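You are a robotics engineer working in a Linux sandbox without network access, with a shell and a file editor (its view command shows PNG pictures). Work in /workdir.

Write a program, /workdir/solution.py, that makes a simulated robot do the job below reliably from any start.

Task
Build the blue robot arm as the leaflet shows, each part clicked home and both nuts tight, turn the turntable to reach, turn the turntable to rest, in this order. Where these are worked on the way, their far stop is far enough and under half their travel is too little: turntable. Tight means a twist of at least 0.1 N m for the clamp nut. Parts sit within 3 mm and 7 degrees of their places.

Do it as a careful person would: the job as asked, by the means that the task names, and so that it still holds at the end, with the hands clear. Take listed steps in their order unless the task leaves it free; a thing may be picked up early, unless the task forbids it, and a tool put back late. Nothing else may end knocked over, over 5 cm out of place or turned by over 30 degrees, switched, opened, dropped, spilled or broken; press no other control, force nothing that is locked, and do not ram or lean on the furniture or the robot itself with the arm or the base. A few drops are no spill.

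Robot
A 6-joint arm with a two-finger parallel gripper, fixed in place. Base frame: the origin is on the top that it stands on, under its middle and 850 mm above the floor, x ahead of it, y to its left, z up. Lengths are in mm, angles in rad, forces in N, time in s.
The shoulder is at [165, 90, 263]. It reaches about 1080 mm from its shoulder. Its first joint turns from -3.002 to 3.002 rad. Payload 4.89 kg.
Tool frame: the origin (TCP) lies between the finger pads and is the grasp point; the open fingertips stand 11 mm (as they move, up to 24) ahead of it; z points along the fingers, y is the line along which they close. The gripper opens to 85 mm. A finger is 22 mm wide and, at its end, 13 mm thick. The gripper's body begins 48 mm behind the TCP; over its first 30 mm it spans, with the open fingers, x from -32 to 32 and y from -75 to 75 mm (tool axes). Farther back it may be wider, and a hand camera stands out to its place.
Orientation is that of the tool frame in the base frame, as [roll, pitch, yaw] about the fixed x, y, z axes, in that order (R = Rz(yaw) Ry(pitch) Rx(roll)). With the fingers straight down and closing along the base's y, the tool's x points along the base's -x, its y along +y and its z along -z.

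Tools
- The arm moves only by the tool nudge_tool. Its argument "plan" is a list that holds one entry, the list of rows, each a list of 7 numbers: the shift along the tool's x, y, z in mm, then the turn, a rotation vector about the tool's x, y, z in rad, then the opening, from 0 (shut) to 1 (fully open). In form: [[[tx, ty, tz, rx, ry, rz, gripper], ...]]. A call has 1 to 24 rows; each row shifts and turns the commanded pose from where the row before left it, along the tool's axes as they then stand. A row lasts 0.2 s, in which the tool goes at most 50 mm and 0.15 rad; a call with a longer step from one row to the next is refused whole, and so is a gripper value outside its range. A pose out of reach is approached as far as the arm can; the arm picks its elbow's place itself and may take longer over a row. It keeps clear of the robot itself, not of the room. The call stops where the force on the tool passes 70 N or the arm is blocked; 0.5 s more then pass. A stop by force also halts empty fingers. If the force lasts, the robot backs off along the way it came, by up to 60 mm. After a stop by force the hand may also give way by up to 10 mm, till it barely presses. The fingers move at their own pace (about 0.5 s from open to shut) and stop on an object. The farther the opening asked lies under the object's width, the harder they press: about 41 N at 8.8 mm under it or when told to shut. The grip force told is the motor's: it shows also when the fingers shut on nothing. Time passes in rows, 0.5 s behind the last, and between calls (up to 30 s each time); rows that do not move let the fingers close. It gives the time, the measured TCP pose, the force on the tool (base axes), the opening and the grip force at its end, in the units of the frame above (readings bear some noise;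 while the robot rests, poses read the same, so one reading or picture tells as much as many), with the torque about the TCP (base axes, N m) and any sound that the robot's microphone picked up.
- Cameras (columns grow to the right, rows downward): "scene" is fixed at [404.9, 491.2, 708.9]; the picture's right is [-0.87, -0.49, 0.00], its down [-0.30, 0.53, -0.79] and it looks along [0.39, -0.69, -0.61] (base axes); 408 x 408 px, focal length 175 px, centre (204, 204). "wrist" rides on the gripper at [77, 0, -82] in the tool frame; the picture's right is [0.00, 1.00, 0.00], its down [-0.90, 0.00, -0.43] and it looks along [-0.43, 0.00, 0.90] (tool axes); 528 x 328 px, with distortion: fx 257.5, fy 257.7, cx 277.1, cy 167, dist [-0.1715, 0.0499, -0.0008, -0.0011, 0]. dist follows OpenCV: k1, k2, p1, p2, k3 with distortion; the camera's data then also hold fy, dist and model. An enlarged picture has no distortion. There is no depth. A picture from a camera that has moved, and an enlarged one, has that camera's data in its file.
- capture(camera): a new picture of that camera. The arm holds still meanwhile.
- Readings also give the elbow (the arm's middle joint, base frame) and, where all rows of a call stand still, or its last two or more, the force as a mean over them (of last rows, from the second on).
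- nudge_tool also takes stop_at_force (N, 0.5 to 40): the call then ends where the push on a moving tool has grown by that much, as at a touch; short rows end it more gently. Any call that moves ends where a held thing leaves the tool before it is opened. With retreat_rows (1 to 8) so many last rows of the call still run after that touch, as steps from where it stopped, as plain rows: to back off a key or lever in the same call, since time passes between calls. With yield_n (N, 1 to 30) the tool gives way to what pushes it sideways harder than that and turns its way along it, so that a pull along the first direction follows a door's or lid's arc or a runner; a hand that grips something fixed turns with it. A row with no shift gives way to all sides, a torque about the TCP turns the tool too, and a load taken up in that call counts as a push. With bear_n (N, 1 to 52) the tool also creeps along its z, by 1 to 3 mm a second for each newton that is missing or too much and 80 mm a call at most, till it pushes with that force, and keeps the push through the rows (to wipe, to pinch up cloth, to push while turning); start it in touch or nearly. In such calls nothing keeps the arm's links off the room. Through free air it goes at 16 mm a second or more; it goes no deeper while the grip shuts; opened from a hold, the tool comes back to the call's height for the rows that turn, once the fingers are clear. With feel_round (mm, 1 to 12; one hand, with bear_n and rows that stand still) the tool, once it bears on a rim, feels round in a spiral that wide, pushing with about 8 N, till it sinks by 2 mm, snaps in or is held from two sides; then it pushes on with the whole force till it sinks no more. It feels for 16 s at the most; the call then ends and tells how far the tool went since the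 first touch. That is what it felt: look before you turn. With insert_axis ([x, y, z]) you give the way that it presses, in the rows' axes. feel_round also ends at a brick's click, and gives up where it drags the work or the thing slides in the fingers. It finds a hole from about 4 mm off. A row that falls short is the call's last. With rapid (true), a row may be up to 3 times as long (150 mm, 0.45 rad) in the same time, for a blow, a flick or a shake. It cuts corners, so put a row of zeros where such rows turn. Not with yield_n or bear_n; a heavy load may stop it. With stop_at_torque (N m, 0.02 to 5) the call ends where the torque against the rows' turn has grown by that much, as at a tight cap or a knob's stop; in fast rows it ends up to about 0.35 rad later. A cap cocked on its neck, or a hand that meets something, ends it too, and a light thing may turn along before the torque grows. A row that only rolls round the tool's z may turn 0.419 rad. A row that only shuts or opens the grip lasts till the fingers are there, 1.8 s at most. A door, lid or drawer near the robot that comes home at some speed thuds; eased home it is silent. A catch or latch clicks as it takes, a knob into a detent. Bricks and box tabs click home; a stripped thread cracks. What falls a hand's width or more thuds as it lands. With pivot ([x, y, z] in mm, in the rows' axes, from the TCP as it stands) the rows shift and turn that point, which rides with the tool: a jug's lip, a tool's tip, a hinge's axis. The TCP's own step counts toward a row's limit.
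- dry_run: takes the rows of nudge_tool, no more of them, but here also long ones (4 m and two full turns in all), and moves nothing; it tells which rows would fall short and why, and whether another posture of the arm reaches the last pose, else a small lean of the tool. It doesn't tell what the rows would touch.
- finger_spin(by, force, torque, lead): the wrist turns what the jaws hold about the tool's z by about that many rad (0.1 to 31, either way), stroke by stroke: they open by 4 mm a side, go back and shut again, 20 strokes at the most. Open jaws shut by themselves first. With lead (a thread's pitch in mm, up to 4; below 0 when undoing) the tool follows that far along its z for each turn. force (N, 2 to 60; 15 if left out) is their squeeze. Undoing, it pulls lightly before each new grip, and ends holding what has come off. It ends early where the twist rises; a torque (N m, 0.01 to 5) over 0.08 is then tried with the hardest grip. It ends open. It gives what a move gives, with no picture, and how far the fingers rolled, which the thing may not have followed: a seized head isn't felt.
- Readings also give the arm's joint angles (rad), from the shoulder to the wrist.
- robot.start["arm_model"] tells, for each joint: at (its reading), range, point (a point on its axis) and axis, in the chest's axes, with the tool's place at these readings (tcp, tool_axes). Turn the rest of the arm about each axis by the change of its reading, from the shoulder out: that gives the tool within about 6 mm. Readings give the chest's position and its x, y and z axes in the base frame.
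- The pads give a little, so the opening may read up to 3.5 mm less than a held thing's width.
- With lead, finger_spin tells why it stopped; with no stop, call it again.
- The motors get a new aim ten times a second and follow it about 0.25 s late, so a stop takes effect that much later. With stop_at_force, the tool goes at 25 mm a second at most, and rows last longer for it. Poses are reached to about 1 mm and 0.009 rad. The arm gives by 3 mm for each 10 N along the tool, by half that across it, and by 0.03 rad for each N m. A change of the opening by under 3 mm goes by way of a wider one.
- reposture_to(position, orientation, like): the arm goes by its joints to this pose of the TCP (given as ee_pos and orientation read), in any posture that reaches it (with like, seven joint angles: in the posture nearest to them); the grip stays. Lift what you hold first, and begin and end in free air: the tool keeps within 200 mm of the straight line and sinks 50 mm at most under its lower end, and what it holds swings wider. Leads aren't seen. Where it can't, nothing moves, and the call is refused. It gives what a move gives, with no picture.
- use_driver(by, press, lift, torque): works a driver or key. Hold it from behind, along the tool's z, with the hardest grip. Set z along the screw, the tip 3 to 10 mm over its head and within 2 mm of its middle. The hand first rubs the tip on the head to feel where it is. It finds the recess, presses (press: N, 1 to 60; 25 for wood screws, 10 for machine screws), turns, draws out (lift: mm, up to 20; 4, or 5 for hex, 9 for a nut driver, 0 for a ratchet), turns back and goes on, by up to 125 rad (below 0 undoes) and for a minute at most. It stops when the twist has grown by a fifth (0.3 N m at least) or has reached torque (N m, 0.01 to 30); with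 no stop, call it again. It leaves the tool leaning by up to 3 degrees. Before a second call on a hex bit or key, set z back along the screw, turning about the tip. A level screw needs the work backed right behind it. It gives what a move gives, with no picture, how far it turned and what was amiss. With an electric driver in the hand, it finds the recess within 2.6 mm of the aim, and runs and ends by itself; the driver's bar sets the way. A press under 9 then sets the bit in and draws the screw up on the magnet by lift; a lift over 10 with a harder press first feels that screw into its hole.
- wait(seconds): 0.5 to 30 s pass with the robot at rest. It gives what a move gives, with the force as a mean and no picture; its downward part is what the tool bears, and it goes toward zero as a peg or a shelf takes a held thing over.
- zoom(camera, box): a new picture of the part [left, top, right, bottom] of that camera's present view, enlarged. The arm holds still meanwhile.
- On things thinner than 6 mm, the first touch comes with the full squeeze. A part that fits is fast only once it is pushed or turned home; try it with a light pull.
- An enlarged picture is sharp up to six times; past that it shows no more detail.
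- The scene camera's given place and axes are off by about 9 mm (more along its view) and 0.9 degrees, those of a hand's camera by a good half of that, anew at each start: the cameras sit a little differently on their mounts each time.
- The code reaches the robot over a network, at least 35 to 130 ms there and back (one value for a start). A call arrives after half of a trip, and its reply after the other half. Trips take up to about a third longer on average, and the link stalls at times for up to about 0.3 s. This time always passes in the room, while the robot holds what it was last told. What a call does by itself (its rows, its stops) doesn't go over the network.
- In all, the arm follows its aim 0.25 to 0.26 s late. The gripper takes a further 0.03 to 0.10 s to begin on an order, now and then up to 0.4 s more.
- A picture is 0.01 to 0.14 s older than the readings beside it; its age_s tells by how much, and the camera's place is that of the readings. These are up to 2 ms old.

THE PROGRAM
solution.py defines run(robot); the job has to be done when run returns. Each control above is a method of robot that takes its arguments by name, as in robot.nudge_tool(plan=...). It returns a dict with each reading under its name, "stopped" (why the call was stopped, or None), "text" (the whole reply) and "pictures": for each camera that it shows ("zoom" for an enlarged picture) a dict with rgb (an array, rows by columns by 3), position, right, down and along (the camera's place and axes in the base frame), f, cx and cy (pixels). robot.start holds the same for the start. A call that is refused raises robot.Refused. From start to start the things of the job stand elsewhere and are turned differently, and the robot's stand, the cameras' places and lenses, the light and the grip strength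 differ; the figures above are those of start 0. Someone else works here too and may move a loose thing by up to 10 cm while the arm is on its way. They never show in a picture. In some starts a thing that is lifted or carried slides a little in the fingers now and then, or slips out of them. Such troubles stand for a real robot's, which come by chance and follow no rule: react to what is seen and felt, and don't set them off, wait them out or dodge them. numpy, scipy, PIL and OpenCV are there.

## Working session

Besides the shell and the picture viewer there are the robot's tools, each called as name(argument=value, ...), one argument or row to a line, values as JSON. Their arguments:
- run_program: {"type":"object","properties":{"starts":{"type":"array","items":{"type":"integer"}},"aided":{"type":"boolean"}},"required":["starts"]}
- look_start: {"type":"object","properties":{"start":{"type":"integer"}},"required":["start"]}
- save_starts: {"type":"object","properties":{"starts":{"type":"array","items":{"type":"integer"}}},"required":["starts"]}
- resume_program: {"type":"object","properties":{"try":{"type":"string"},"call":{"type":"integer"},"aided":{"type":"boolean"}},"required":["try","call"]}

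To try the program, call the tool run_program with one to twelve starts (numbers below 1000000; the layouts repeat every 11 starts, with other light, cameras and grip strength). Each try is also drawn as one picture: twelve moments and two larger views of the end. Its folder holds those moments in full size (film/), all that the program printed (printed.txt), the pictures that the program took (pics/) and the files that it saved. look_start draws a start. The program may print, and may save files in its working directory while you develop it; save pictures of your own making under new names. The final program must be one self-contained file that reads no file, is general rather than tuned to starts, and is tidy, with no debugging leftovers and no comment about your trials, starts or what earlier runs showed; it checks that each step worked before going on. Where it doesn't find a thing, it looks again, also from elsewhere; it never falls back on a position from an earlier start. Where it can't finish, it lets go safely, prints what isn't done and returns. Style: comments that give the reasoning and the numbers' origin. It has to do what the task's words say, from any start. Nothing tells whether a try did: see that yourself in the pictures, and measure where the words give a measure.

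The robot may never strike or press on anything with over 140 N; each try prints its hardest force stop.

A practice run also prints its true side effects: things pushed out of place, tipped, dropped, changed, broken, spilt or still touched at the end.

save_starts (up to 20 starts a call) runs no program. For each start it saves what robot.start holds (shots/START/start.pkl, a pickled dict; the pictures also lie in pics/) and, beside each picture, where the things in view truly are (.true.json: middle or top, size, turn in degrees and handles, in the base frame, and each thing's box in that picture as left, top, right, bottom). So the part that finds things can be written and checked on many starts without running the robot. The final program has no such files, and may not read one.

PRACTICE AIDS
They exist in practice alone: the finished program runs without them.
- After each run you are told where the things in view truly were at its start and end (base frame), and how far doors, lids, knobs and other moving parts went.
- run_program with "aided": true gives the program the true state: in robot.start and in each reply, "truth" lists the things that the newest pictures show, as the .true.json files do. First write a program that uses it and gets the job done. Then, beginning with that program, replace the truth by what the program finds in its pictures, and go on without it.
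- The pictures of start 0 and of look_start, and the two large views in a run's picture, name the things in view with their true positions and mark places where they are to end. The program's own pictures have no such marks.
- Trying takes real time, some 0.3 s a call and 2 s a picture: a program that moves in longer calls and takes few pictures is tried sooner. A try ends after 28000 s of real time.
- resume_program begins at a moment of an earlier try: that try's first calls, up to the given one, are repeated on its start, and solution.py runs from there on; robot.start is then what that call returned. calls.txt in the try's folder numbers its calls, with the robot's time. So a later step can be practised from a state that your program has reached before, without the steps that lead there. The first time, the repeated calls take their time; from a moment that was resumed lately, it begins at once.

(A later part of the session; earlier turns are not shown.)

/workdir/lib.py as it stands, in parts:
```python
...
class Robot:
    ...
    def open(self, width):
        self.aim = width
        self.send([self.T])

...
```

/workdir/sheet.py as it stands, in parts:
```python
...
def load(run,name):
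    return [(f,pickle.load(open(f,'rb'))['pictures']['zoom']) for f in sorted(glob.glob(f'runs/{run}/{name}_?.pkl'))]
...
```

run_program(
  starts=[0,1,2,3,4,5,6,7,8,9,10],
  aided=true,
)

```text
start 0: the program ran to its end; ended at 40 s after 34 calls; force stops 0; side effects: none; picture: runs/014_start0/film.png
truly, at the start (base frame, mm): robot arm base middle [885.0, 205.0, 31.0], turned 0.0 degrees; clamp bar middle [700.0, 71.0, 12.0], turned -3.0 degrees; control board middle [996.0, 20.0, 10.0], turned -62.0 degrees; battery pack middle [919.0, -79.0, 19.0], turned 81.0 degrees; shoulder servo middle [604.0, 106.0, 24.0], turned -144.0 degrees; clamp nut middle [1074.0, -26.0, 7.0], turned -64.0 degrees; clamp nut middle [541.0, 5.0, 15.0], turned 59.0 degrees; upper arm middle [486.0, 73.0, 25.0], turned 153.0 degrees; elbow servo middle [601.0, -9.0, 26.0], turned -5.0 degrees; servo clip middle [467.0, -48.0, 17.0], turned 9.0 degrees; forearm middle [661.0, -100.0, 20.0], turned 179.0 degrees; claw plate middle [812.0, 56.0, 19.0], turned 3.0 degrees; claw servo middle [707.0, 113.0, 15.0], turned -156.0 degrees; claw finger middle [809.0, -78.0, 14.0], turned 131.0 degrees; claw finger middle [744.0, -17.0, 14.0], turned -4.0 degrees; turntable middle [869.0, 208.0, 68.0], turned to 0.0 degrees (shut 0.0, open 120.0)
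truly, at the end (base frame, mm): robot arm base middle [885.0, 205.0, 31.0], turned 0.0 degrees; clamp bar middle [700.0, 71.0, 12.0], turned -3.0 degrees; control board middle [996.0, 20.0, 10.0], turned -62.0 degrees; battery pack middle [919.0, -79.0, 19.0], turned 81.0 degrees; shoulder servo middle [604.0, 106.0, 24.0], turned -144.0 degrees; clamp nut middle [1074.0, -26.0, 7.0], turned -64.0 degrees; upper arm middle [486.0, 73.0, 25.0], turned 153.0 degrees; elbow servo middle [601.0, -9.0, 26.0], turned -5.0 degrees; servo clip middle [467.0, -48.0, 17.0], turned 9.0 degrees; forearm middle [661.0, -100.0, 20.0], turned 179.0 degrees; claw plate middle [812.0, 56.0, 19.0], turned 3.0 degrees; claw finger middle [809.0, -78.0, 14.0], turned 131.0 degrees; claw finger middle [744.0, -17.0, 14.0], turned -4.0 degrees; turntable middle [869.0, 208.0, 68.0], turned to 0.0 degrees (shut 0.0, open 120.0); plywood parts board middle [710.0, 5.0, 12.0], turned 0.0 degrees
truly, parts that move: turntable turns from 0 (shut) to 120 (open) degrees: 0 at the start, 0 to 0 on the way, 0 at the end
0 [823. 193. 224.] [ 0.32  0.08 -0.94]
-1.2 [874. 212. 202.] [ 0.04 -0.15 -0.99]
-2.2 [836. 204. 227.] [ 0.17 -0.05 -0.98]
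0 [881. 208. 268.] [-0.06 -0.01 -1.  ]
1.2 [877. 201. 202.] [-0.04  0.15 -0.99]
2.2 [839. 190. 227.] [ 0.13  0.13 -0.98]
[971.   5. 299.] [ 0.14  0.   -0.99]
[877.   5. 306.] [-0.11 -0.   -0.99]
[753.   5. 302.] [-0.26 -0.   -0.97]
[583.   6. 302.] [-0.26 -0.   -0.97]
[413.   6. 302.] [-0.26 -0.   -0.97]

start 1: the program ran to its end; ended at 39 s after 34 calls; force stops 0; side effects: none; picture: runs/014_start1/film.png
truly, at the start (base frame, mm): robot arm base middle [771.0, -481.0, 31.0], turned -45.0 degrees; clamp bar middle [785.0, -751.0, 4.0], turned -66.0 degrees; control board middle [737.0, -609.0, 10.0], turned 165.0 degrees; battery pack middle [565.0, -559.0, 19.0], turned 1.0 degrees; shoulder servo middle [486.0, -330.0, 24.0], turned -15.0 degrees; clamp nut middle [482.0, -534.0, 15.0], turned 172.0 degrees; upper arm middle [317.0, -308.0, 19.0], turned -70.0 degrees; elbow servo middle [363.0, -204.0, 18.0], turned 167.0 degrees; servo clip middle [268.0, -263.0, 13.0], turned -83.0 degrees; forearm middle [380.0, -513.0, 26.0], turned 157.0 degrees; claw plate middle [563.0, -437.0, 19.0], turned 170.0 degrees; claw servo middle [473.0, -621.0, 15.0], turned -166.0 degrees; claw finger middle [359.0, -365.0, 14.0], turned 122.0 degrees; claw finger middle [605.0, -666.0, 14.0], turned -110.0 degrees; turntable middle [762.0, -467.0, 68.0], turned to 0.0 degrees (shut 0.0, open 120.0); plywood parts board middle [506.0, -498.0, 12.0], turned -45.0 degrees
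truly, at the end (base frame, mm): robot arm base middle [771.0, -481.0, 31.0], turned -45.0 degrees; clamp bar middle [785.0, -751.0, 4.0], turned -66.0 degrees; control board middle [737.0, -609.0, 10.0], turned 165.0 degrees; battery pack middle [565.0, -559.0, 19.0], turned 1.0 degrees; shoulder servo middle [486.0, -330.0, 24.0], turned -15.0 degrees; clamp nut middle [645.0, -616.0, 15.0], turned 176.0 degrees; upper arm middle [317.0, -308.0, 19.0], turned -70.0 degrees; elbow servo middle [363.0, -204.0, 18.0], turned 167.0 degrees; servo clip middle [268.0, -263.0, 13.0], turned -83.0 degrees; forearm middle [380.0, -513.0, 26.0], turned 157.0 degrees; claw plate middle [563.0, -437.0, 19.0], turned 170.0 degrees; claw servo middle [473.0, -621.0, 15.0], turned -166.0 degrees; claw finger middle [359.0, -365.0, 14.0], turned 122.0 degrees; claw finger middle [605.0, -666.0, 14.0], turned -110.0 degrees; turntable middle [762.0, -467.0, 68.0], turned to 0.0 degrees (shut 0.0, open 120.0); plywood parts board middle [506.0, -498.0, 12.0], turned -45.0 degrees
truly, parts that move: turntable turns from 0 (shut) to 120 (open) degrees: 0 at the start, 0 to 0 on the way, 0 at the end; relays drawer slides from 0 (shut) to 118 (open) mm: 0 at the start, 0 to 0 on the way, 0 at the end; sweep button slides from 0 (shut) to 3 (open) mm: -0 at the start, -0 to -0 on the way, -0 at the end
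0 [ 721. -443.  224.] [ 0.28 -0.19 -0.94]
-1.2 [ 769. -468.  202.] [-0.09 -0.13 -0.99]
-2.2 [ 737. -445.  227.] [ 0.08 -0.16 -0.98]
0 [ 770. -476.  268.] [-0.05  0.03 -1.  ]
1.2 [ 763. -478.  202.] [ 0.09  0.13 -0.99]
2.2 [ 729. -457.  227.] [ 0.18 -0.01 -0.98]
[ 682. -670.  295.] [ 0.13 -0.14 -0.98]
[ 624. -616.  306.] [-0.07  0.08 -0.99]
[ 534. -530.  302.] [-0.17  0.19 -0.97]
[ 413. -411.  302.] [-0.17  0.19 -0.97]
[ 291. -292.  302.] [-0.16  0.2  -0.97]

start 2: the program ran to its end; ended at 40 s after 34 calls; force stops 0; side effects: none; picture: runs/014_start2/film.png
truly, at the start (base frame, mm): robot arm base middle [885.0, 205.0, 31.0], turned 0.0 degrees; clamp bar middle [447.0, -101.0, 4.0], turned -5.0 degrees; control board middle [914.0, 78.0, 18.0], turned -80.0 degrees; battery pack middle [861.0, -67.0, 19.0], turned 19.0 degrees; shoulder servo middle [426.0, 126.0, 19.0], turned 71.0 degrees; clamp nut middle [934.0, -23.0, 15.0], turned 81.0 degrees; clamp nut middle [592.0, -109.0, 7.0], turned -123.0 degrees; upper arm middle [521.0, 110.0, 23.0], turned 91.0 degrees; elbow servo middle [584.0, 62.0, 26.0], turned -168.0 degrees; servo clip middle [666.0, 127.0, 13.0], turned -2.0 degrees; forearm middle [505.0, -35.0, 28.0], turned -30.0 degrees; claw plate middle [830.0, 70.0, 19.0], turned 148.0 degrees; claw servo middle [683.0, 40.0, 23.0], turned 179.0 degrees; claw finger middle [696.0, -15.0, 14.0], turned 24.0 degrees; claw finger middle [735.0, 118.0, 11.0], turned 83.0 degrees; turntable middle [869.0, 208.0, 68.0], turned to 0.0 degrees (shut 0.0, open 120.0)
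truly, at the end (base frame, mm): robot arm base middle [885.0, 205.0, 31.0], turned 0.0 degrees; clamp bar middle [447.0, -101.0, 4.0], turned -5.0 degrees; control board middle [914.0, 78.0, 18.0], turned -80.0 degrees; battery pack middle [861.0, -67.0, 19.0], turned 19.0 degrees; shoulder servo middle [426.0, 126.0, 19.0], turned 71.0 degrees; clamp nut middle [934.0, -23.0, 15.0], turned 81.0 degrees; upper arm middle [521.0, 110.0, 23.0], turned 91.0 degrees; elbow servo middle [584.0, 62.0, 26.0], turned -168.0 degrees; servo clip middle [666.0, 127.0, 13.0], turned -2.0 degrees; forearm middle [505.0, -35.0, 28.0], turned -30.0 degrees; claw plate middle [830.0, 70.0, 19.0], turned 148.0 degrees; claw servo middle [683.0, 40.0, 23.0], turned 179.0 degrees; claw finger middle [696.0, -15.0, 14.0], turned 24.0 degrees; claw finger middle [735.0, 118.0, 11.0], turned 83.0 degrees; turntable middle [869.0, 208.0, 68.0], turned to 0.0 degrees (shut 0.0, open 120.0); plywood parts board middle [710.0, 5.0, 12.0], turned 0.0 degrees
truly, parts that move: turntable turns from 0 (shut) to 120 (open) degrees: 0 at the start, 0 to 0 on the way, 0 at the end
0 [823. 193. 224.] [ 0.32  0.08 -0.94]
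-1.2 [874. 212. 202.] [ 0.04 -0.15 -0.99]
-2.2 [836. 204. 227.] [ 0.17 -0.05 -0.98]
0 [881. 208. 268.] [-0.06 -0.01 -1.  ]
1.2 [877. 201. 202.] [-0.04  0.15 -0.99]
2.2 [839. 190. 227.] [ 0.13  0.13 -0.98]
[971.   5. 299.] [ 0.14  0.   -0.99]
[877.   5. 306.] [-0.11 -0.   -0.99]
[753.   5. 302.] [-0.26 -0.   -0.97]
[583.   6. 302.] [-0.26 -0.   -0.97]
[413.   6. 302.] [-0.26 -0.   -0.97]

start 3: the program ran to its end; ended at 41 s after 34 calls; force stops 0; side effects: none; picture: runs/014_start3/film.png
truly, at the start (base frame, mm): robot arm base middle [771.0, -481.0, 31.0], turned -45.0 degrees; clamp bar middle [552.0, -410.0, 11.0], turned 29.0 degrees; control board middle [594.0, -583.0, 18.0], turned 61.0 degrees; battery pack middle [566.0, -658.0, 19.0], turned 131.0 degrees; shoulder servo middle [476.0, -608.0, 25.0], turned 137.0 degrees; clamp nut middle [532.0, -507.0, 15.0], turned 121.0 degrees; clamp nut middle [285.0, -224.0, 7.0], turned -34.0 degrees; upper arm middle [352.0, -327.0, 25.0], turned -2.0 degrees; elbow servo middle [490.0, -347.0, 24.0], turned 173.0 degrees; servo clip middle [494.0, -472.0, 21.0], turned 35.0 degrees; forearm middle [372.0, -434.0, 28.0], turned 62.0 degrees; claw plate middle [835.0, -707.0, 11.0], turned 170.0 degrees; claw servo middle [614.0, -437.0, 15.0], turned -63.0 degrees; claw finger middle [734.0, -654.0, 6.0], turned -55.0 degrees; claw finger middle [664.0, -537.0, 14.0], turned 177.0 degrees; turntable middle [762.0, -467.0, 68.0], turned to 0.0 degrees (shut 0.0, open 120.0)
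truly, at the end (base frame, mm): robot arm base middle [771.0, -481.0, 31.0], turned -45.0 degrees; control board middle [594.0, -583.0, 18.0], turned 61.0 degrees; battery pack middle [566.0, -658.0, 19.0], turned 131.0 degrees; shoulder servo middle [476.0, -608.0, 25.0], turned 137.0 degrees; claw plate middle [835.0, -707.0, 11.0], turned 170.0 degrees; claw finger middle [734.0, -654.0, 6.0], turned -55.0 degrees; claw finger middle [664.0, -537.0, 14.0], turned 177.0 degrees; turntable middle [762.0, -467.0, 68.0], turned to 0.0 degrees (shut 0.0, open 120.0); plywood parts board middle [506.0, -499.0, 12.0], turned -45.0 degrees
truly, parts that move: turntable turns from 0 (shut) to 120 (open) degrees: 0 at the start, 0 to 0 on the way, 0 at the end
0 [ 720. -444.  224.] [ 0.28 -0.19 -0.94]
-1.2 [ 768. -469.  202.] [-0.09 -0.13 -0.99]
-2.2 [ 736. -446.  227.] [ 0.08 -0.16 -0.98]
0 [ 769. -477.  268.] [-0.05  0.03 -1.  ]
1.2 [ 762. -479.  202.] [ 0.09  0.13 -0.99]
2.2 [ 728. -458.  227.] [ 0.18 -0.01 -0.98]
[ 681. -671.  295.] [ 0.13 -0.14 -0.98]
[ 623. -617.  306.] [-0.07  0.08 -0.99]
[ 533. -531.  302.] [-0.17  0.19 -0.97]
[ 412. -412.  302.] [-0.17  0.2  -0.97]
[ 290. -293.  302.] [-0.16  0.2  -0.97]

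start 4: the program ran to its end; ended at 37 s after 34 calls; force stops 0; side effects: none; picture: runs/014_start4/film.png
truly, at the start (base frame, mm): robot arm base middle [885.0, 205.0, 31.0], turned 0.0 degrees; clamp bar middle [719.0, 1.0, 12.0], turned -143.0 degrees; control board middle [674.0, 128.0, 10.0], turned 13.0 degrees; battery pack middle [1052.0, -49.0, 11.0], turned -68.0 degrees; shoulder servo middle [811.0, -84.0, 27.0], turned -88.0 degrees; clamp nut middle [474.0, 12.0, 7.0], turned 162.0 degrees; clamp nut middle [748.0, -110.0, 7.0], turned -57.0 degrees; upper arm middle [459.0, 78.0, 23.0], turned 79.0 degrees; elbow servo middle [418.0, 21.0, 18.0], turned -163.0 degrees; servo clip middle [568.0, -16.0, 21.0], turned -152.0 degrees; forearm middle [632.0, -118.0, 7.0], turned -165.0 degrees; claw plate middle [1022.0, 65.0, 11.0], turned -161.0 degrees; claw servo middle [803.0, 9.0, 23.0], turned 121.0 degrees; claw finger middle [974.0, -27.0, 6.0], turned -7.0 degrees; claw finger middle [848.0, 71.0, 14.0], turned 73.0 degrees; turntable middle [869.0, 208.0, 68.0], turned to 0.0 degrees (shut 0.0, open 120.0)
truly, at the end (base frame, mm): robot arm base middle [885.0, 205.0, 31.0], turned 0.0 degrees; clamp bar middle [719.0, 1.0, 12.0], turned -143.0 degrees; control board middle [674.0, 128.0, 10.0], turned 13.0 degrees; battery pack middle [1052.0, -49.0, 11.0], turned -68.0 degrees; shoulder servo middle [811.0, -84.0, 27.0], turned -88.0 degrees; upper arm middle [459.0, 78.0, 23.0], turned 79.0 degrees; elbow servo middle [418.0, 21.0, 18.0], turned -163.0 degrees; servo clip middle [568.0, -16.0, 21.0], turned -152.0 degrees; forearm middle [632.0, -118.0, 7.0], turned -165.0 degrees; claw plate middle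 [1022.0, 65.0, 11.0], turned -161.0 degrees; claw servo middle [803.0, 9.0, 23.0], turned 121.0 degrees; claw finger middle [974.0, -27.0, 6.0], turned -7.0 degrees; claw finger middle [848.0, 71.0, 14.0], turned 73.0 degrees; turntable middle [869.0, 208.0, 68.0], turned to 0.0 degrees (shut 0.0, open 120.0); plywood parts board middle [710.0, 5.0, 12.0], turned 0.0 degrees
truly, parts that move: turntable turns from 0 (shut) to 120 (open) degrees: 0 at the start, 0 to 0 on the way, 0 at the end
0 [823. 193. 224.] [ 0.32  0.08 -0.94]
-1.2 [874. 212. 202.] [ 0.04 -0.15 -0.99]
-2.2 [836. 204. 227.] [ 0.17 -0.05 -0.98]
0 [881. 208. 268.] [-0.06 -0.01 -1.  ]
1.2 [877. 201. 202.] [-0.04  0.15 -0.99]
2.2 [839. 190. 227.] [ 0.13  0.13 -0.98]
[971.   5. 299.] [ 0.14  0.   -0.99]
[877.   5. 306.] [-0.11 -0.   -0.99]
[753.   5. 302.] [-0.26 -0.   -0.97]
[583.   6. 302.] [-0.26 -0.   -0.97]
[413.   6. 302.] [-0.26 -0.   -0.97]

start 5: the program ran to its end; ended at 36 s after 34 calls; force stops 0; side effects: none; picture: runs/014_start5/film.png
truly, at the start (base frame, mm): robot arm base middle [885.0, 205.0, 31.0], turned 0.0 degrees; clamp bar middle [1030.0, 37.0, 4.0], turned 98.0 degrees; control board middle [896.0, 52.0, 18.0], turned 88.0 degrees; battery pack middle [927.0, -17.0, 19.0], turned 38.0 degrees; shoulder servo middle [574.0, 106.0, 25.0], turned 32.0 degrees; clamp nut middle [859.0, -95.0, 7.0], turned -144.0 degrees; clamp nut middle [482.0, 123.0, 7.0], turned 177.0 degrees; upper arm middle [670.0, 117.0, 23.0], turned -54.0 degrees; elbow servo middle [700.0, -16.0, 26.0], turned -65.0 degrees; servo clip middle [447.0, 41.0, 13.0], turned -170.0 degrees; forearm middle [697.0, -97.0, 20.0], turned 175.0 degrees; claw plate middle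 [793.0, 76.0, 19.0], turned 163.0 degrees; claw servo middle [807.0, -4.0, 23.0], turned -46.0 degrees; claw finger middle [525.0, -13.0, 14.0], turned -70.0 degrees; claw finger middle [805.0, -52.0, 14.0], turned 0.0 degrees; turntable middle [869.0, 208.0, 68.0], turned to 0.0 degrees (shut 0.0, open 120.0)
truly, at the end (base frame, mm): robot arm base middle [885.0, 205.0, 31.0], turned 0.0 degrees; clamp bar middle [1030.0, 37.0, 4.0], turned 98.0 degrees; control board middle [896.0, 52.0, 18.0], turned 88.0 degrees; battery pack middle [927.0, -17.0, 19.0], turned 38.0 degrees; shoulder servo middle [574.0, 106.0, 25.0], turned 32.0 degrees; clamp nut middle [859.0, -95.0, 7.0], turned -144.0 degrees; clamp nut middle [482.0, 123.0, 7.0], turned 177.0 degrees; upper arm middle [670.0, 117.0, 23.0], turned -54.0 degrees; elbow servo middle [700.0, -16.0, 26.0], turned -65.0 degrees; servo clip middle [447.0, 41.0, 13.0], turned -170.0 degrees; forearm middle [697.0, -97.0, 20.0], turned 175.0 degrees; claw plate middle [793.0, 76.0, 19.0], turned 163.0 degrees; claw servo middle [807.0, -4.0, 23.0], turned -46.0 degrees; claw finger middle [525.0, -13.0, 14.0], turned -70.0 degrees; claw finger middle [805.0, -52.0, 14.0], turned 0.0 degrees; turntable middle [869.0, 208.0, 68.0], turned to 0.0 degrees (shut 0.0, open 120.0)
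truly, parts that move: turntable turns from 0 (shut) to 120 (open) degrees: 0 at the start, 0 to 0 on the way, 0 at the end
0 [823. 193. 224.] [ 0.32  0.08 -0.94]
-1.2 [874. 212. 202.] [ 0.04 -0.15 -0.99]
-2.2 [836. 204. 227.] [ 0.17 -0.05 -0.98]
0 [881. 208. 268.] [-0.06 -0.01 -1.  ]
1.2 [877. 201. 202.] [-0.04  0.15 -0.99]
2.2 [839. 190. 227.] [ 0.13  0.13 -0.98]
[971.   5. 299.] [ 0.14  0.   -0.99]
[877.   5. 306.] [-0.11 -0.   -0.99]
[753.   5. 302.] [-0.26 -0.   -0.97]
[583.   6. 302.] [-0.26 -0.   -0.97]
[413.   6. 302.] [-0.26 -0.   -0.97]

start 6: the program ran to its end; ended at 34 s after 34 calls; force stops 0; side effects: none; picture: runs/014_start6/film.png
truly, at the start (base frame, mm): robot arm base middle [959.0, 208.0, 31.0], turned -2.0 degrees; clamp bar middle [486.0, 129.0, 4.0], turned -40.0 degrees; control board middle [908.0, 88.0, 18.0], turned -145.0 degrees; battery pack middle [899.0, -88.0, 18.0], turned -49.0 degrees; shoulder servo middle [594.0, 83.0, 27.0], turned -51.0 degrees; clamp nut middle [516.0, 24.0, 15.0], turned 14.0 degrees; clamp nut middle [947.0, 29.0, 7.0], turned 97.0 degrees; upper arm middle [714.0, -48.0, 27.0], turned -24.0 degrees; elbow servo middle [437.0, 13.0, 18.0], turned 30.0 degrees; servo clip middle [410.0, -50.0, 13.0], turned 177.0 degrees; forearm middle [628.0, -50.0, 28.0], turned 176.0 degrees; claw plate middle [812.0, 52.0, 19.0], turned 90.0 degrees; claw servo middle [694.0, -102.0, 15.0], turned 50.0 degrees; claw finger middle [922.0, -21.0, 14.0], turned 7.0 degrees; claw finger middle [805.0, -52.0, 14.0], turned 0.0 degrees; turntable middle [943.0, 212.0, 68.0], turned to 0.0 degrees (shut 0.0, open 120.0)
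truly, at the end (base frame, mm): robot arm base middle [959.0, 208.0, 31.0], turned -2.0 degrees; clamp bar middle [486.0, 129.0, 4.0], turned -40.0 degrees; control board middle [908.0, 88.0, 18.0], turned -145.0 degrees; battery pack middle [899.0, -88.0, 18.0], turned -49.0 degrees; shoulder servo middle [594.0, 83.0, 27.0], turned -51.0 degrees; clamp nut middle [947.0, 29.0, 7.0], turned 97.0 degrees; upper arm middle [714.0, -48.0, 27.0], turned -24.0 degrees; elbow servo middle [437.0, 13.0, 18.0], turned 30.0 degrees; servo clip middle [410.0, -50.0, 13.0], turned 177.0 degrees; forearm middle [628.0, -50.0, 28.0], turned 176.0 degrees; claw plate middle [812.0, 52.0, 19.0], turned 90.0 degrees; claw servo middle [694.0, -102.0, 15.0], turned 50.0 degrees; claw finger middle [922.0, -21.0, 14.0], turned 7.0 degrees; claw finger middle [805.0, -52.0, 14.0], turned 0.0 degrees; turntable middle [943.0, 212.0, 68.0], turned to 0.0 degrees (shut 0.0, open 120.0); plywood parts board middle [710.0, 5.0, 12.0], turned 0.0 degrees
truly, parts that move: turntable turns from 0 (shut) to 120 (open) degrees: 0 at the start, 0 to 0 on the way, 0 at the end
0 [897. 198. 224.] [ 0.32  0.08 -0.94]
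-1.2 [942. 214. 202.] [ 0.08 -0.14 -0.99]
-2.2 [910. 208. 227.] [ 0.17 -0.05 -0.98]
0 [925. 205. 268.] [ 0.09  0.02 -1.  ]
1.2 [944. 204. 202.] [ 0.01  0.16 -0.99]
2.2 [913. 195. 227.] [ 0.13  0.12 -0.98]
[994.   3. 285.] [ 0.29  0.   -0.96]
[913.   9. 305.] [-0.01 -0.   -1.  ]
[820.  16. 302.] [-0.26 -0.01 -0.97]
[650.  23. 302.] [-0.26 -0.01 -0.97]
[480.  31. 302.] [-0.26 -0.02 -0.97]

start 7: the program ran to its end; ended at 36 s after 34 calls; force stops 0; side effects: none; picture: runs/014_start7/film.png
truly, at the start (base frame, mm): robot arm base middle [867.0, 200.0, 31.0], turned -3.0 degrees; clamp bar middle [858.0, 41.0, 9.0], turned -179.0 degrees; control board middle [965.0, 53.0, 10.0], turned 121.0 degrees; battery pack middle [619.0, -89.0, 18.0], turned 79.0 degrees; shoulder servo middle [519.0, 128.0, 19.0], turned 85.0 degrees; clamp nut middle [798.0, 4.0, 15.0], turned 179.0 degrees; upper arm middle [421.0, 69.0, 27.0], turned 110.0 degrees; elbow servo middle [358.0, -35.0, 18.0], turned -103.0 degrees; servo clip middle [555.0, -46.0, 21.0], turned 121.0 degrees; forearm middle [719.0, -85.0, 28.0], turned -164.0 degrees; claw plate middle [712.0, 56.0, 19.0], turned 3.0 degrees; claw servo middle [459.0, -100.0, 15.0], turned -61.0 degrees; claw finger middle [722.0, 0.0, 14.0], turned 179.0 degrees; claw finger middle [604.0, 105.0, 10.0], turned -167.0 degrees; turntable middle [851.0, 204.0, 68.0], turned to 0.0 degrees (shut 0.0, open 120.0); plywood parts board middle [610.0, 5.0, 12.0], turned 0.0 degrees
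truly, at the end (base frame, mm): robot arm base middle [867.0, 200.0, 31.0], turned -3.0 degrees; clamp bar middle [858.0, 41.0, 9.0], turned -179.0 degrees; control board middle [965.0, 53.0, 10.0], turned 121.0 degrees; battery pack middle [619.0, -89.0, 18.0], turned 79.0 degrees; shoulder servo middle [519.0, 128.0, 19.0], turned 85.0 degrees; clamp nut middle [798.0, 4.0, 15.0], turned 179.0 degrees; upper arm middle [421.0, 69.0, 27.0], turned 110.0 degrees; elbow servo middle [358.0, -35.0, 18.0], turned -103.0 degrees; servo clip middle [555.0, -46.0, 21.0], turned 121.0 degrees; forearm middle [719.0, -85.0, 28.0], turned -164.0 degrees; claw plate middle [712.0, 56.0, 19.0], turned 3.0 degrees; claw servo middle [459.0, -100.0, 15.0], turned -61.0 degrees; claw finger middle [722.0, 0.0, 14.0], turned 179.0 degrees; claw finger middle [604.0, 105.0, 10.0], turned -167.0 degrees; turntable middle [851.0, 204.0, 68.0], turned to 0.0 degrees (shut 0.0, open 120.0); plywood parts board middle [610.0, 5.0, 12.0], turned 0.0 degrees
truly, parts that move: turntable turns from 0 (shut) to 120 (open) degrees: 0 at the start, 0 to 0 on the way, 0 at the end
0 [805. 189. 224.] [ 0.32  0.08 -0.94]
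-1.2 [856. 208. 202.] [ 0.04 -0.15 -0.99]
-2.2 [818. 200. 227.] [ 0.17 -0.05 -0.98]
0 [873. 207. 267.] [-0.11 -0.03 -0.99]
1.2 [859. 197. 202.] [-0.04  0.15 -0.99]
2.2 [821. 186. 227.] [ 0.13  0.13 -0.98]
[957.  -7. 302.] [ 0.09 -0.   -1.  ]
[864.   1. 305.] [-0.16 -0.   -0.99]
[724.  11. 302.] [-0.26 -0.   -0.97]
[554.  21. 302.] [-0.26 -0.01 -0.97]
[384.  33. 302.] [-0.26 -0.03 -0.97]

start 8: the program ran to its end; ended at 40 s after 34 calls; force stops 0; side effects: none; picture: runs/014_start8/film.png
truly, at the start (base frame, mm): robot arm base middle [885.0, 205.0, 31.0], turned 0.0 degrees; clamp bar middle [562.0, -51.0, 12.0], turned -64.0 degrees; control board middle [877.0, 53.0, 18.0], turned 63.0 degrees; battery pack middle [962.0, 33.0, 15.0], turned 16.0 degrees; shoulder servo middle [575.0, 131.0, 19.0], turned 166.0 degrees; clamp nut middle [726.0, 52.0, 15.0], turned 46.0 degrees; clamp nut middle [995.0, 100.0, 7.0], turned -125.0 degrees; upper arm middle [685.0, 97.0, 27.0], turned -71.0 degrees; elbow servo middle [460.0, 131.0, 18.0], turned 163.0 degrees; servo clip middle [876.0, -69.0, 17.0], turned -112.0 degrees; forearm middle [429.0, -34.0, 20.0], turned -138.0 degrees; claw plate middle [1075.0, 20.0, 11.0], turned 25.0 degrees; claw servo middle [796.0, 93.0, 23.0], turned 43.0 degrees; claw finger middle [713.0, -58.0, 14.0], turned 0.0 degrees; claw finger middle [822.0, -67.0, 14.0], turned -114.0 degrees; turntable middle [869.0, 208.0, 68.0], turned to 0.0 degrees (shut 0.0, open 120.0)
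truly, at the end (base frame, mm): robot arm base middle [885.0, 205.0, 31.0], turned 0.0 degrees; clamp bar middle [562.0, -51.0, 12.0], turned -64.0 degrees; control board middle [877.0, 53.0, 18.0], turned 63.0 degrees; battery pack middle [962.0, 33.0, 15.0], turned 16.0 degrees; shoulder servo middle [575.0, 131.0, 19.0], turned 166.0 degrees; clamp nut middle [995.0, 100.0, 7.0], turned -125.0 degrees; upper arm middle [685.0, 97.0, 27.0], turned -71.0 degrees; elbow servo middle [460.0, 131.0, 18.0], turned 163.0 degrees; servo clip middle [876.0, -69.0, 17.0], turned -112.0 degrees; forearm middle [429.0, -34.0, 20.0], turned -138.0 degrees; claw plate middle [1075.0, 20.0, 11.0], turned 25.0 degrees; claw servo middle [796.0, 93.0, 23.0], turned 43.0 degrees; claw finger middle [713.0, -58.0, 14.0], turned 0.0 degrees; claw finger middle [822.0, -67.0, 14.0], turned -114.0 degrees; turntable middle [869.0, 208.0, 68.0], turned to 0.0 degrees (shut 0.0, open 120.0); plywood parts board middle [710.0, 5.0, 12.0], turned 0.0 degrees
truly, parts that move: turntable turns from 0 (shut) to 120 (open) degrees: 0 at the start, 0 to 0 on the way, 0 at the end
0 [823. 193. 224.] [ 0.32  0.08 -0.94]
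-1.2 [874. 212. 202.] [ 0.04 -0.15 -0.99]
-2.2 [836. 204. 227.] [ 0.17 -0.05 -0.98]
0 [881. 208. 268.] [-0.06 -0.01 -1.  ]
1.2 [877. 201. 202.] [-0.04  0.15 -0.99]
2.2 [839. 190. 227.] [ 0.13  0.13 -0.98]
[971.   5. 299.] [ 0.14  0.   -0.99]
[877.   5. 306.] [-0.11 -0.   -0.99]
[753.   5. 302.] [-0.26 -0.   -0.97]
[583.   6. 302.] [-0.26 -0.   -0.97]
[413.   6. 302.] [-0.26 -0.   -0.97]

start 9: the program ran to its end; ended at 37 s after 34 calls; force stops 0; side effects: none; picture: runs/014_start9/film.png
truly, at the start (base frame, mm): robot arm base middle [885.0, 205.0, 31.0], turned 0.0 degrees; clamp bar middle [703.0, 108.0, 10.0], turned 70.0 degrees; control board middle [1037.0, 71.0, 10.0], turned 175.0 degrees; battery pack middle [889.0, -93.0, 17.0], turned 43.0 degrees; shoulder servo middle [500.0, -73.0, 27.0], turned 164.0 degrees; clamp nut middle [463.0, 123.0, 7.0], turned 25.0 degrees; clamp nut middle [411.0, -20.0, 7.0], turned 136.0 degrees; upper arm middle [444.0, 58.0, 23.0], turned -119.0 degrees; elbow servo middle [601.0, -9.0, 26.0], turned -5.0 degrees; servo clip middle [758.0, -104.0, 13.0], turned -172.0 degrees; forearm middle [596.0, -109.0, 10.0], turned 152.0 degrees; claw plate middle [863.0, 44.0, 19.0], turned 88.0 degrees; claw servo middle [816.0, 112.0, 15.0], turned 81.0 degrees; claw finger middle [756.0, -3.0, 14.0], turned 4.0 degrees; claw finger middle [994.0, -52.0, 6.0], turned 140.0 degrees; turntable middle [869.0, 208.0, 68.0], turned to 0.0 degrees (shut 0.0, open 120.0)
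truly, at the end (base frame, mm): robot arm base middle [885.0, 205.0, 31.0], turned 0.0 degrees; clamp bar middle [703.0, 108.0, 10.0], turned 70.0 degrees; control board middle [1037.0, 71.0, 10.0], turned 175.0 degrees; battery pack middle [889.0, -93.0, 17.0], turned 43.0 degrees; shoulder servo middle [500.0, -73.0, 27.0], turned 164.0 degrees; upper arm middle [444.0, 58.0, 23.0], turned -119.0 degrees; elbow servo middle [601.0, -9.0, 26.0], turned -5.0 degrees; servo clip middle [758.0, -104.0, 13.0], turned -172.0 degrees; forearm middle [596.0, -109.0, 10.0], turned 152.0 degrees; claw plate middle [863.0, 44.0, 19.0], turned 88.0 degrees; claw servo middle [816.0, 112.0, 15.0], turned 81.0 degrees; claw finger middle [756.0, -3.0, 14.0], turned 4.0 degrees; claw finger middle [994.0, -52.0, 6.0], turned 140.0 degrees; turntable middle [869.0, 208.0, 68.0], turned to 0.0 degrees (shut 0.0, open 120.0); plywood parts board middle [710.0, 5.0, 12.0], turned 0.0 degrees
truly, parts that move: turntable turns from 0 (shut) to 120 (open) degrees: 0 at the start, 0 to 0 on the way, 0 at the end
0 [823. 193. 224.] [ 0.32  0.08 -0.94]
-1.2 [874. 212. 202.] [ 0.04 -0.15 -0.99]
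-2.2 [836. 204. 227.] [ 0.17 -0.05 -0.98]
0 [881. 208. 268.] [-0.06 -0.01 -1.  ]
1.2 [877. 201. 202.] [-0.04  0.15 -0.99]
2.2 [839. 190. 227.] [ 0.13  0.13 -0.98]
[971.   5. 299.] [ 0.14  0.   -0.99]
[877.   5. 306.] [-0.11 -0.   -0.99]
[753.   5. 302.] [-0.26 -0.   -0.97]
[583.   6. 302.] [-0.26 -0.   -0.97]
[413.   6. 302.] [-0.26 -0.   -0.97]

start 10: the program ran to its end; ended at 38 s after 34 calls; force stops 0; side effects: none; picture: runs/014_start10/film.png
truly, at the start (base frame, mm): robot arm base middle [885.0, 205.0, 31.0], turned 0.0 degrees; clamp bar middle [415.0, 101.0, 4.0], turned 61.0 degrees; control board middle [896.0, 52.0, 18.0], turned 88.0 degrees; battery pack middle [909.0, -60.0, 19.0], turned -65.0 degrees; shoulder servo middle [515.0, 112.0, 23.0], turned 102.0 degrees; clamp nut middle [618.0, 29.0, 15.0], turned 132.0 degrees; clamp nut middle [466.0, -59.0, 8.0], turned -84.0 degrees; upper arm middle [521.0, -11.0, 27.0], turned -45.0 degrees; elbow servo middle [419.0, -20.0, 18.0], turned -21.0 degrees; servo clip middle [723.0, 127.0, 13.0], turned 21.0 degrees; forearm middle [726.0, -52.0, 28.0], turned 55.0 degrees; claw plate middle [820.0, -14.0, 19.0], turned -100.0 degrees; claw servo middle [645.0, 125.0, 15.0], turned 156.0 degrees; claw finger middle [805.0, 105.0, 10.0], turned 177.0 degrees; turntable middle [869.0, 208.0, 68.0], turned to 0.0 degrees (shut 0.0, open 120.0); relay middle [441.0, 580.0, 303.0], turned 0.0 degrees
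truly, at the end (base frame, mm): robot arm base middle [885.0, 205.0, 31.0], turned 0.0 degrees; clamp bar middle [415.0, 101.0, 4.0], turned 61.0 degrees; control board middle [896.0, 52.0, 18.0], turned 88.0 degrees; battery pack middle [909.0, -60.0, 19.0], turned -65.0 degrees; shoulder servo middle [515.0, 112.0, 23.0], turned 102.0 degrees; upper arm middle [521.0, -11.0, 27.0], turned -45.0 degrees; elbow servo middle [419.0, -20.0, 18.0], turned -21.0 degrees; servo clip middle [723.0, 127.0, 13.0], turned 21.0 degrees; forearm middle [726.0, -52.0, 28.0], turned 55.0 degrees; claw plate middle [820.0, -14.0, 19.0], turned -100.0 degrees; claw finger middle [805.0, 105.0, 10.0], turned 177.0 degrees; claw finger middle [1073.0, 118.0, 6.0], turned 45.0 degrees; turntable middle [869.0, 208.0, 68.0], turned to 0.0 degrees (shut 0.0, open 120.0); plywood parts board middle [710.0, 5.0, 12.0], turned 0.0 degrees
truly, parts that move: turntable turns from 0 (shut) to 120 (open) degrees: 0 at the start, 0 to 0 on the way, 0 at the end; sweep button slides from 0 (shut) to 3 (open) mm: -0 at the start, -0 to -0 on the way, -0 at the end
0 [823. 193. 224.] [ 0.32  0.08 -0.94]
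-1.2 [874. 212. 202.] [ 0.04 -0.15 -0.99]
-2.2 [836. 204. 227.] [ 0.17 -0.05 -0.98]
0 [881. 208. 268.] [-0.06 -0.01 -1.  ]
1.2 [877. 201. 202.] [-0.04  0.15 -0.99]
2.2 [839. 190. 227.] [ 0.13  0.13 -0.98]
[971.   5. 299.] [ 0.14  0.   -0.99]
[877.   5. 306.] [-0.11 -0.   -0.99]
[753.   5. 302.] [-0.26 -0.   -0.97]
[583.   6. 302.] [-0.26 -0.   -0.97]
[413.   6. 302.] [-0.26 -0.   -0.97]
```

```bash
cd /workdir; ls runs; grep -l TROUBLE runs/*/printed.txt
```

```text
002_start1
003_start0
004_start0
005_start0
006_start0
007_start0
008_start0
009_start0
010_start0
011_start0
012_start0
013_start0
014_start0
014_start1
014_start10
014_start2
014_start3
014_start4
014_start5
014_start6
014_start7
014_start8
014_start9
```

```bash
cd /workdir
python3 - <<'E'
import pickle,numpy as np,cv2
ims=[]
for s in (1,6,10):
    d=pickle.load(open('runs/014_start%d/data.pkl'%s,'rb'))
    ims+= [d[0]['rgb'],d[1]['rgb'],d[4]['rgb']]
for s in (4,):
    d=pickle.load(open('runs/014_start%d/data.pkl'%s,'rb'))
    ims+= [x['rgb'] for x in d[8:14]]
cv2.imwrite('m.png',np.vstack([np.hstack(ims[i:i+3]) for i in range(0,15,3)])[...,::-1])
E
```

```text
(no output)
```

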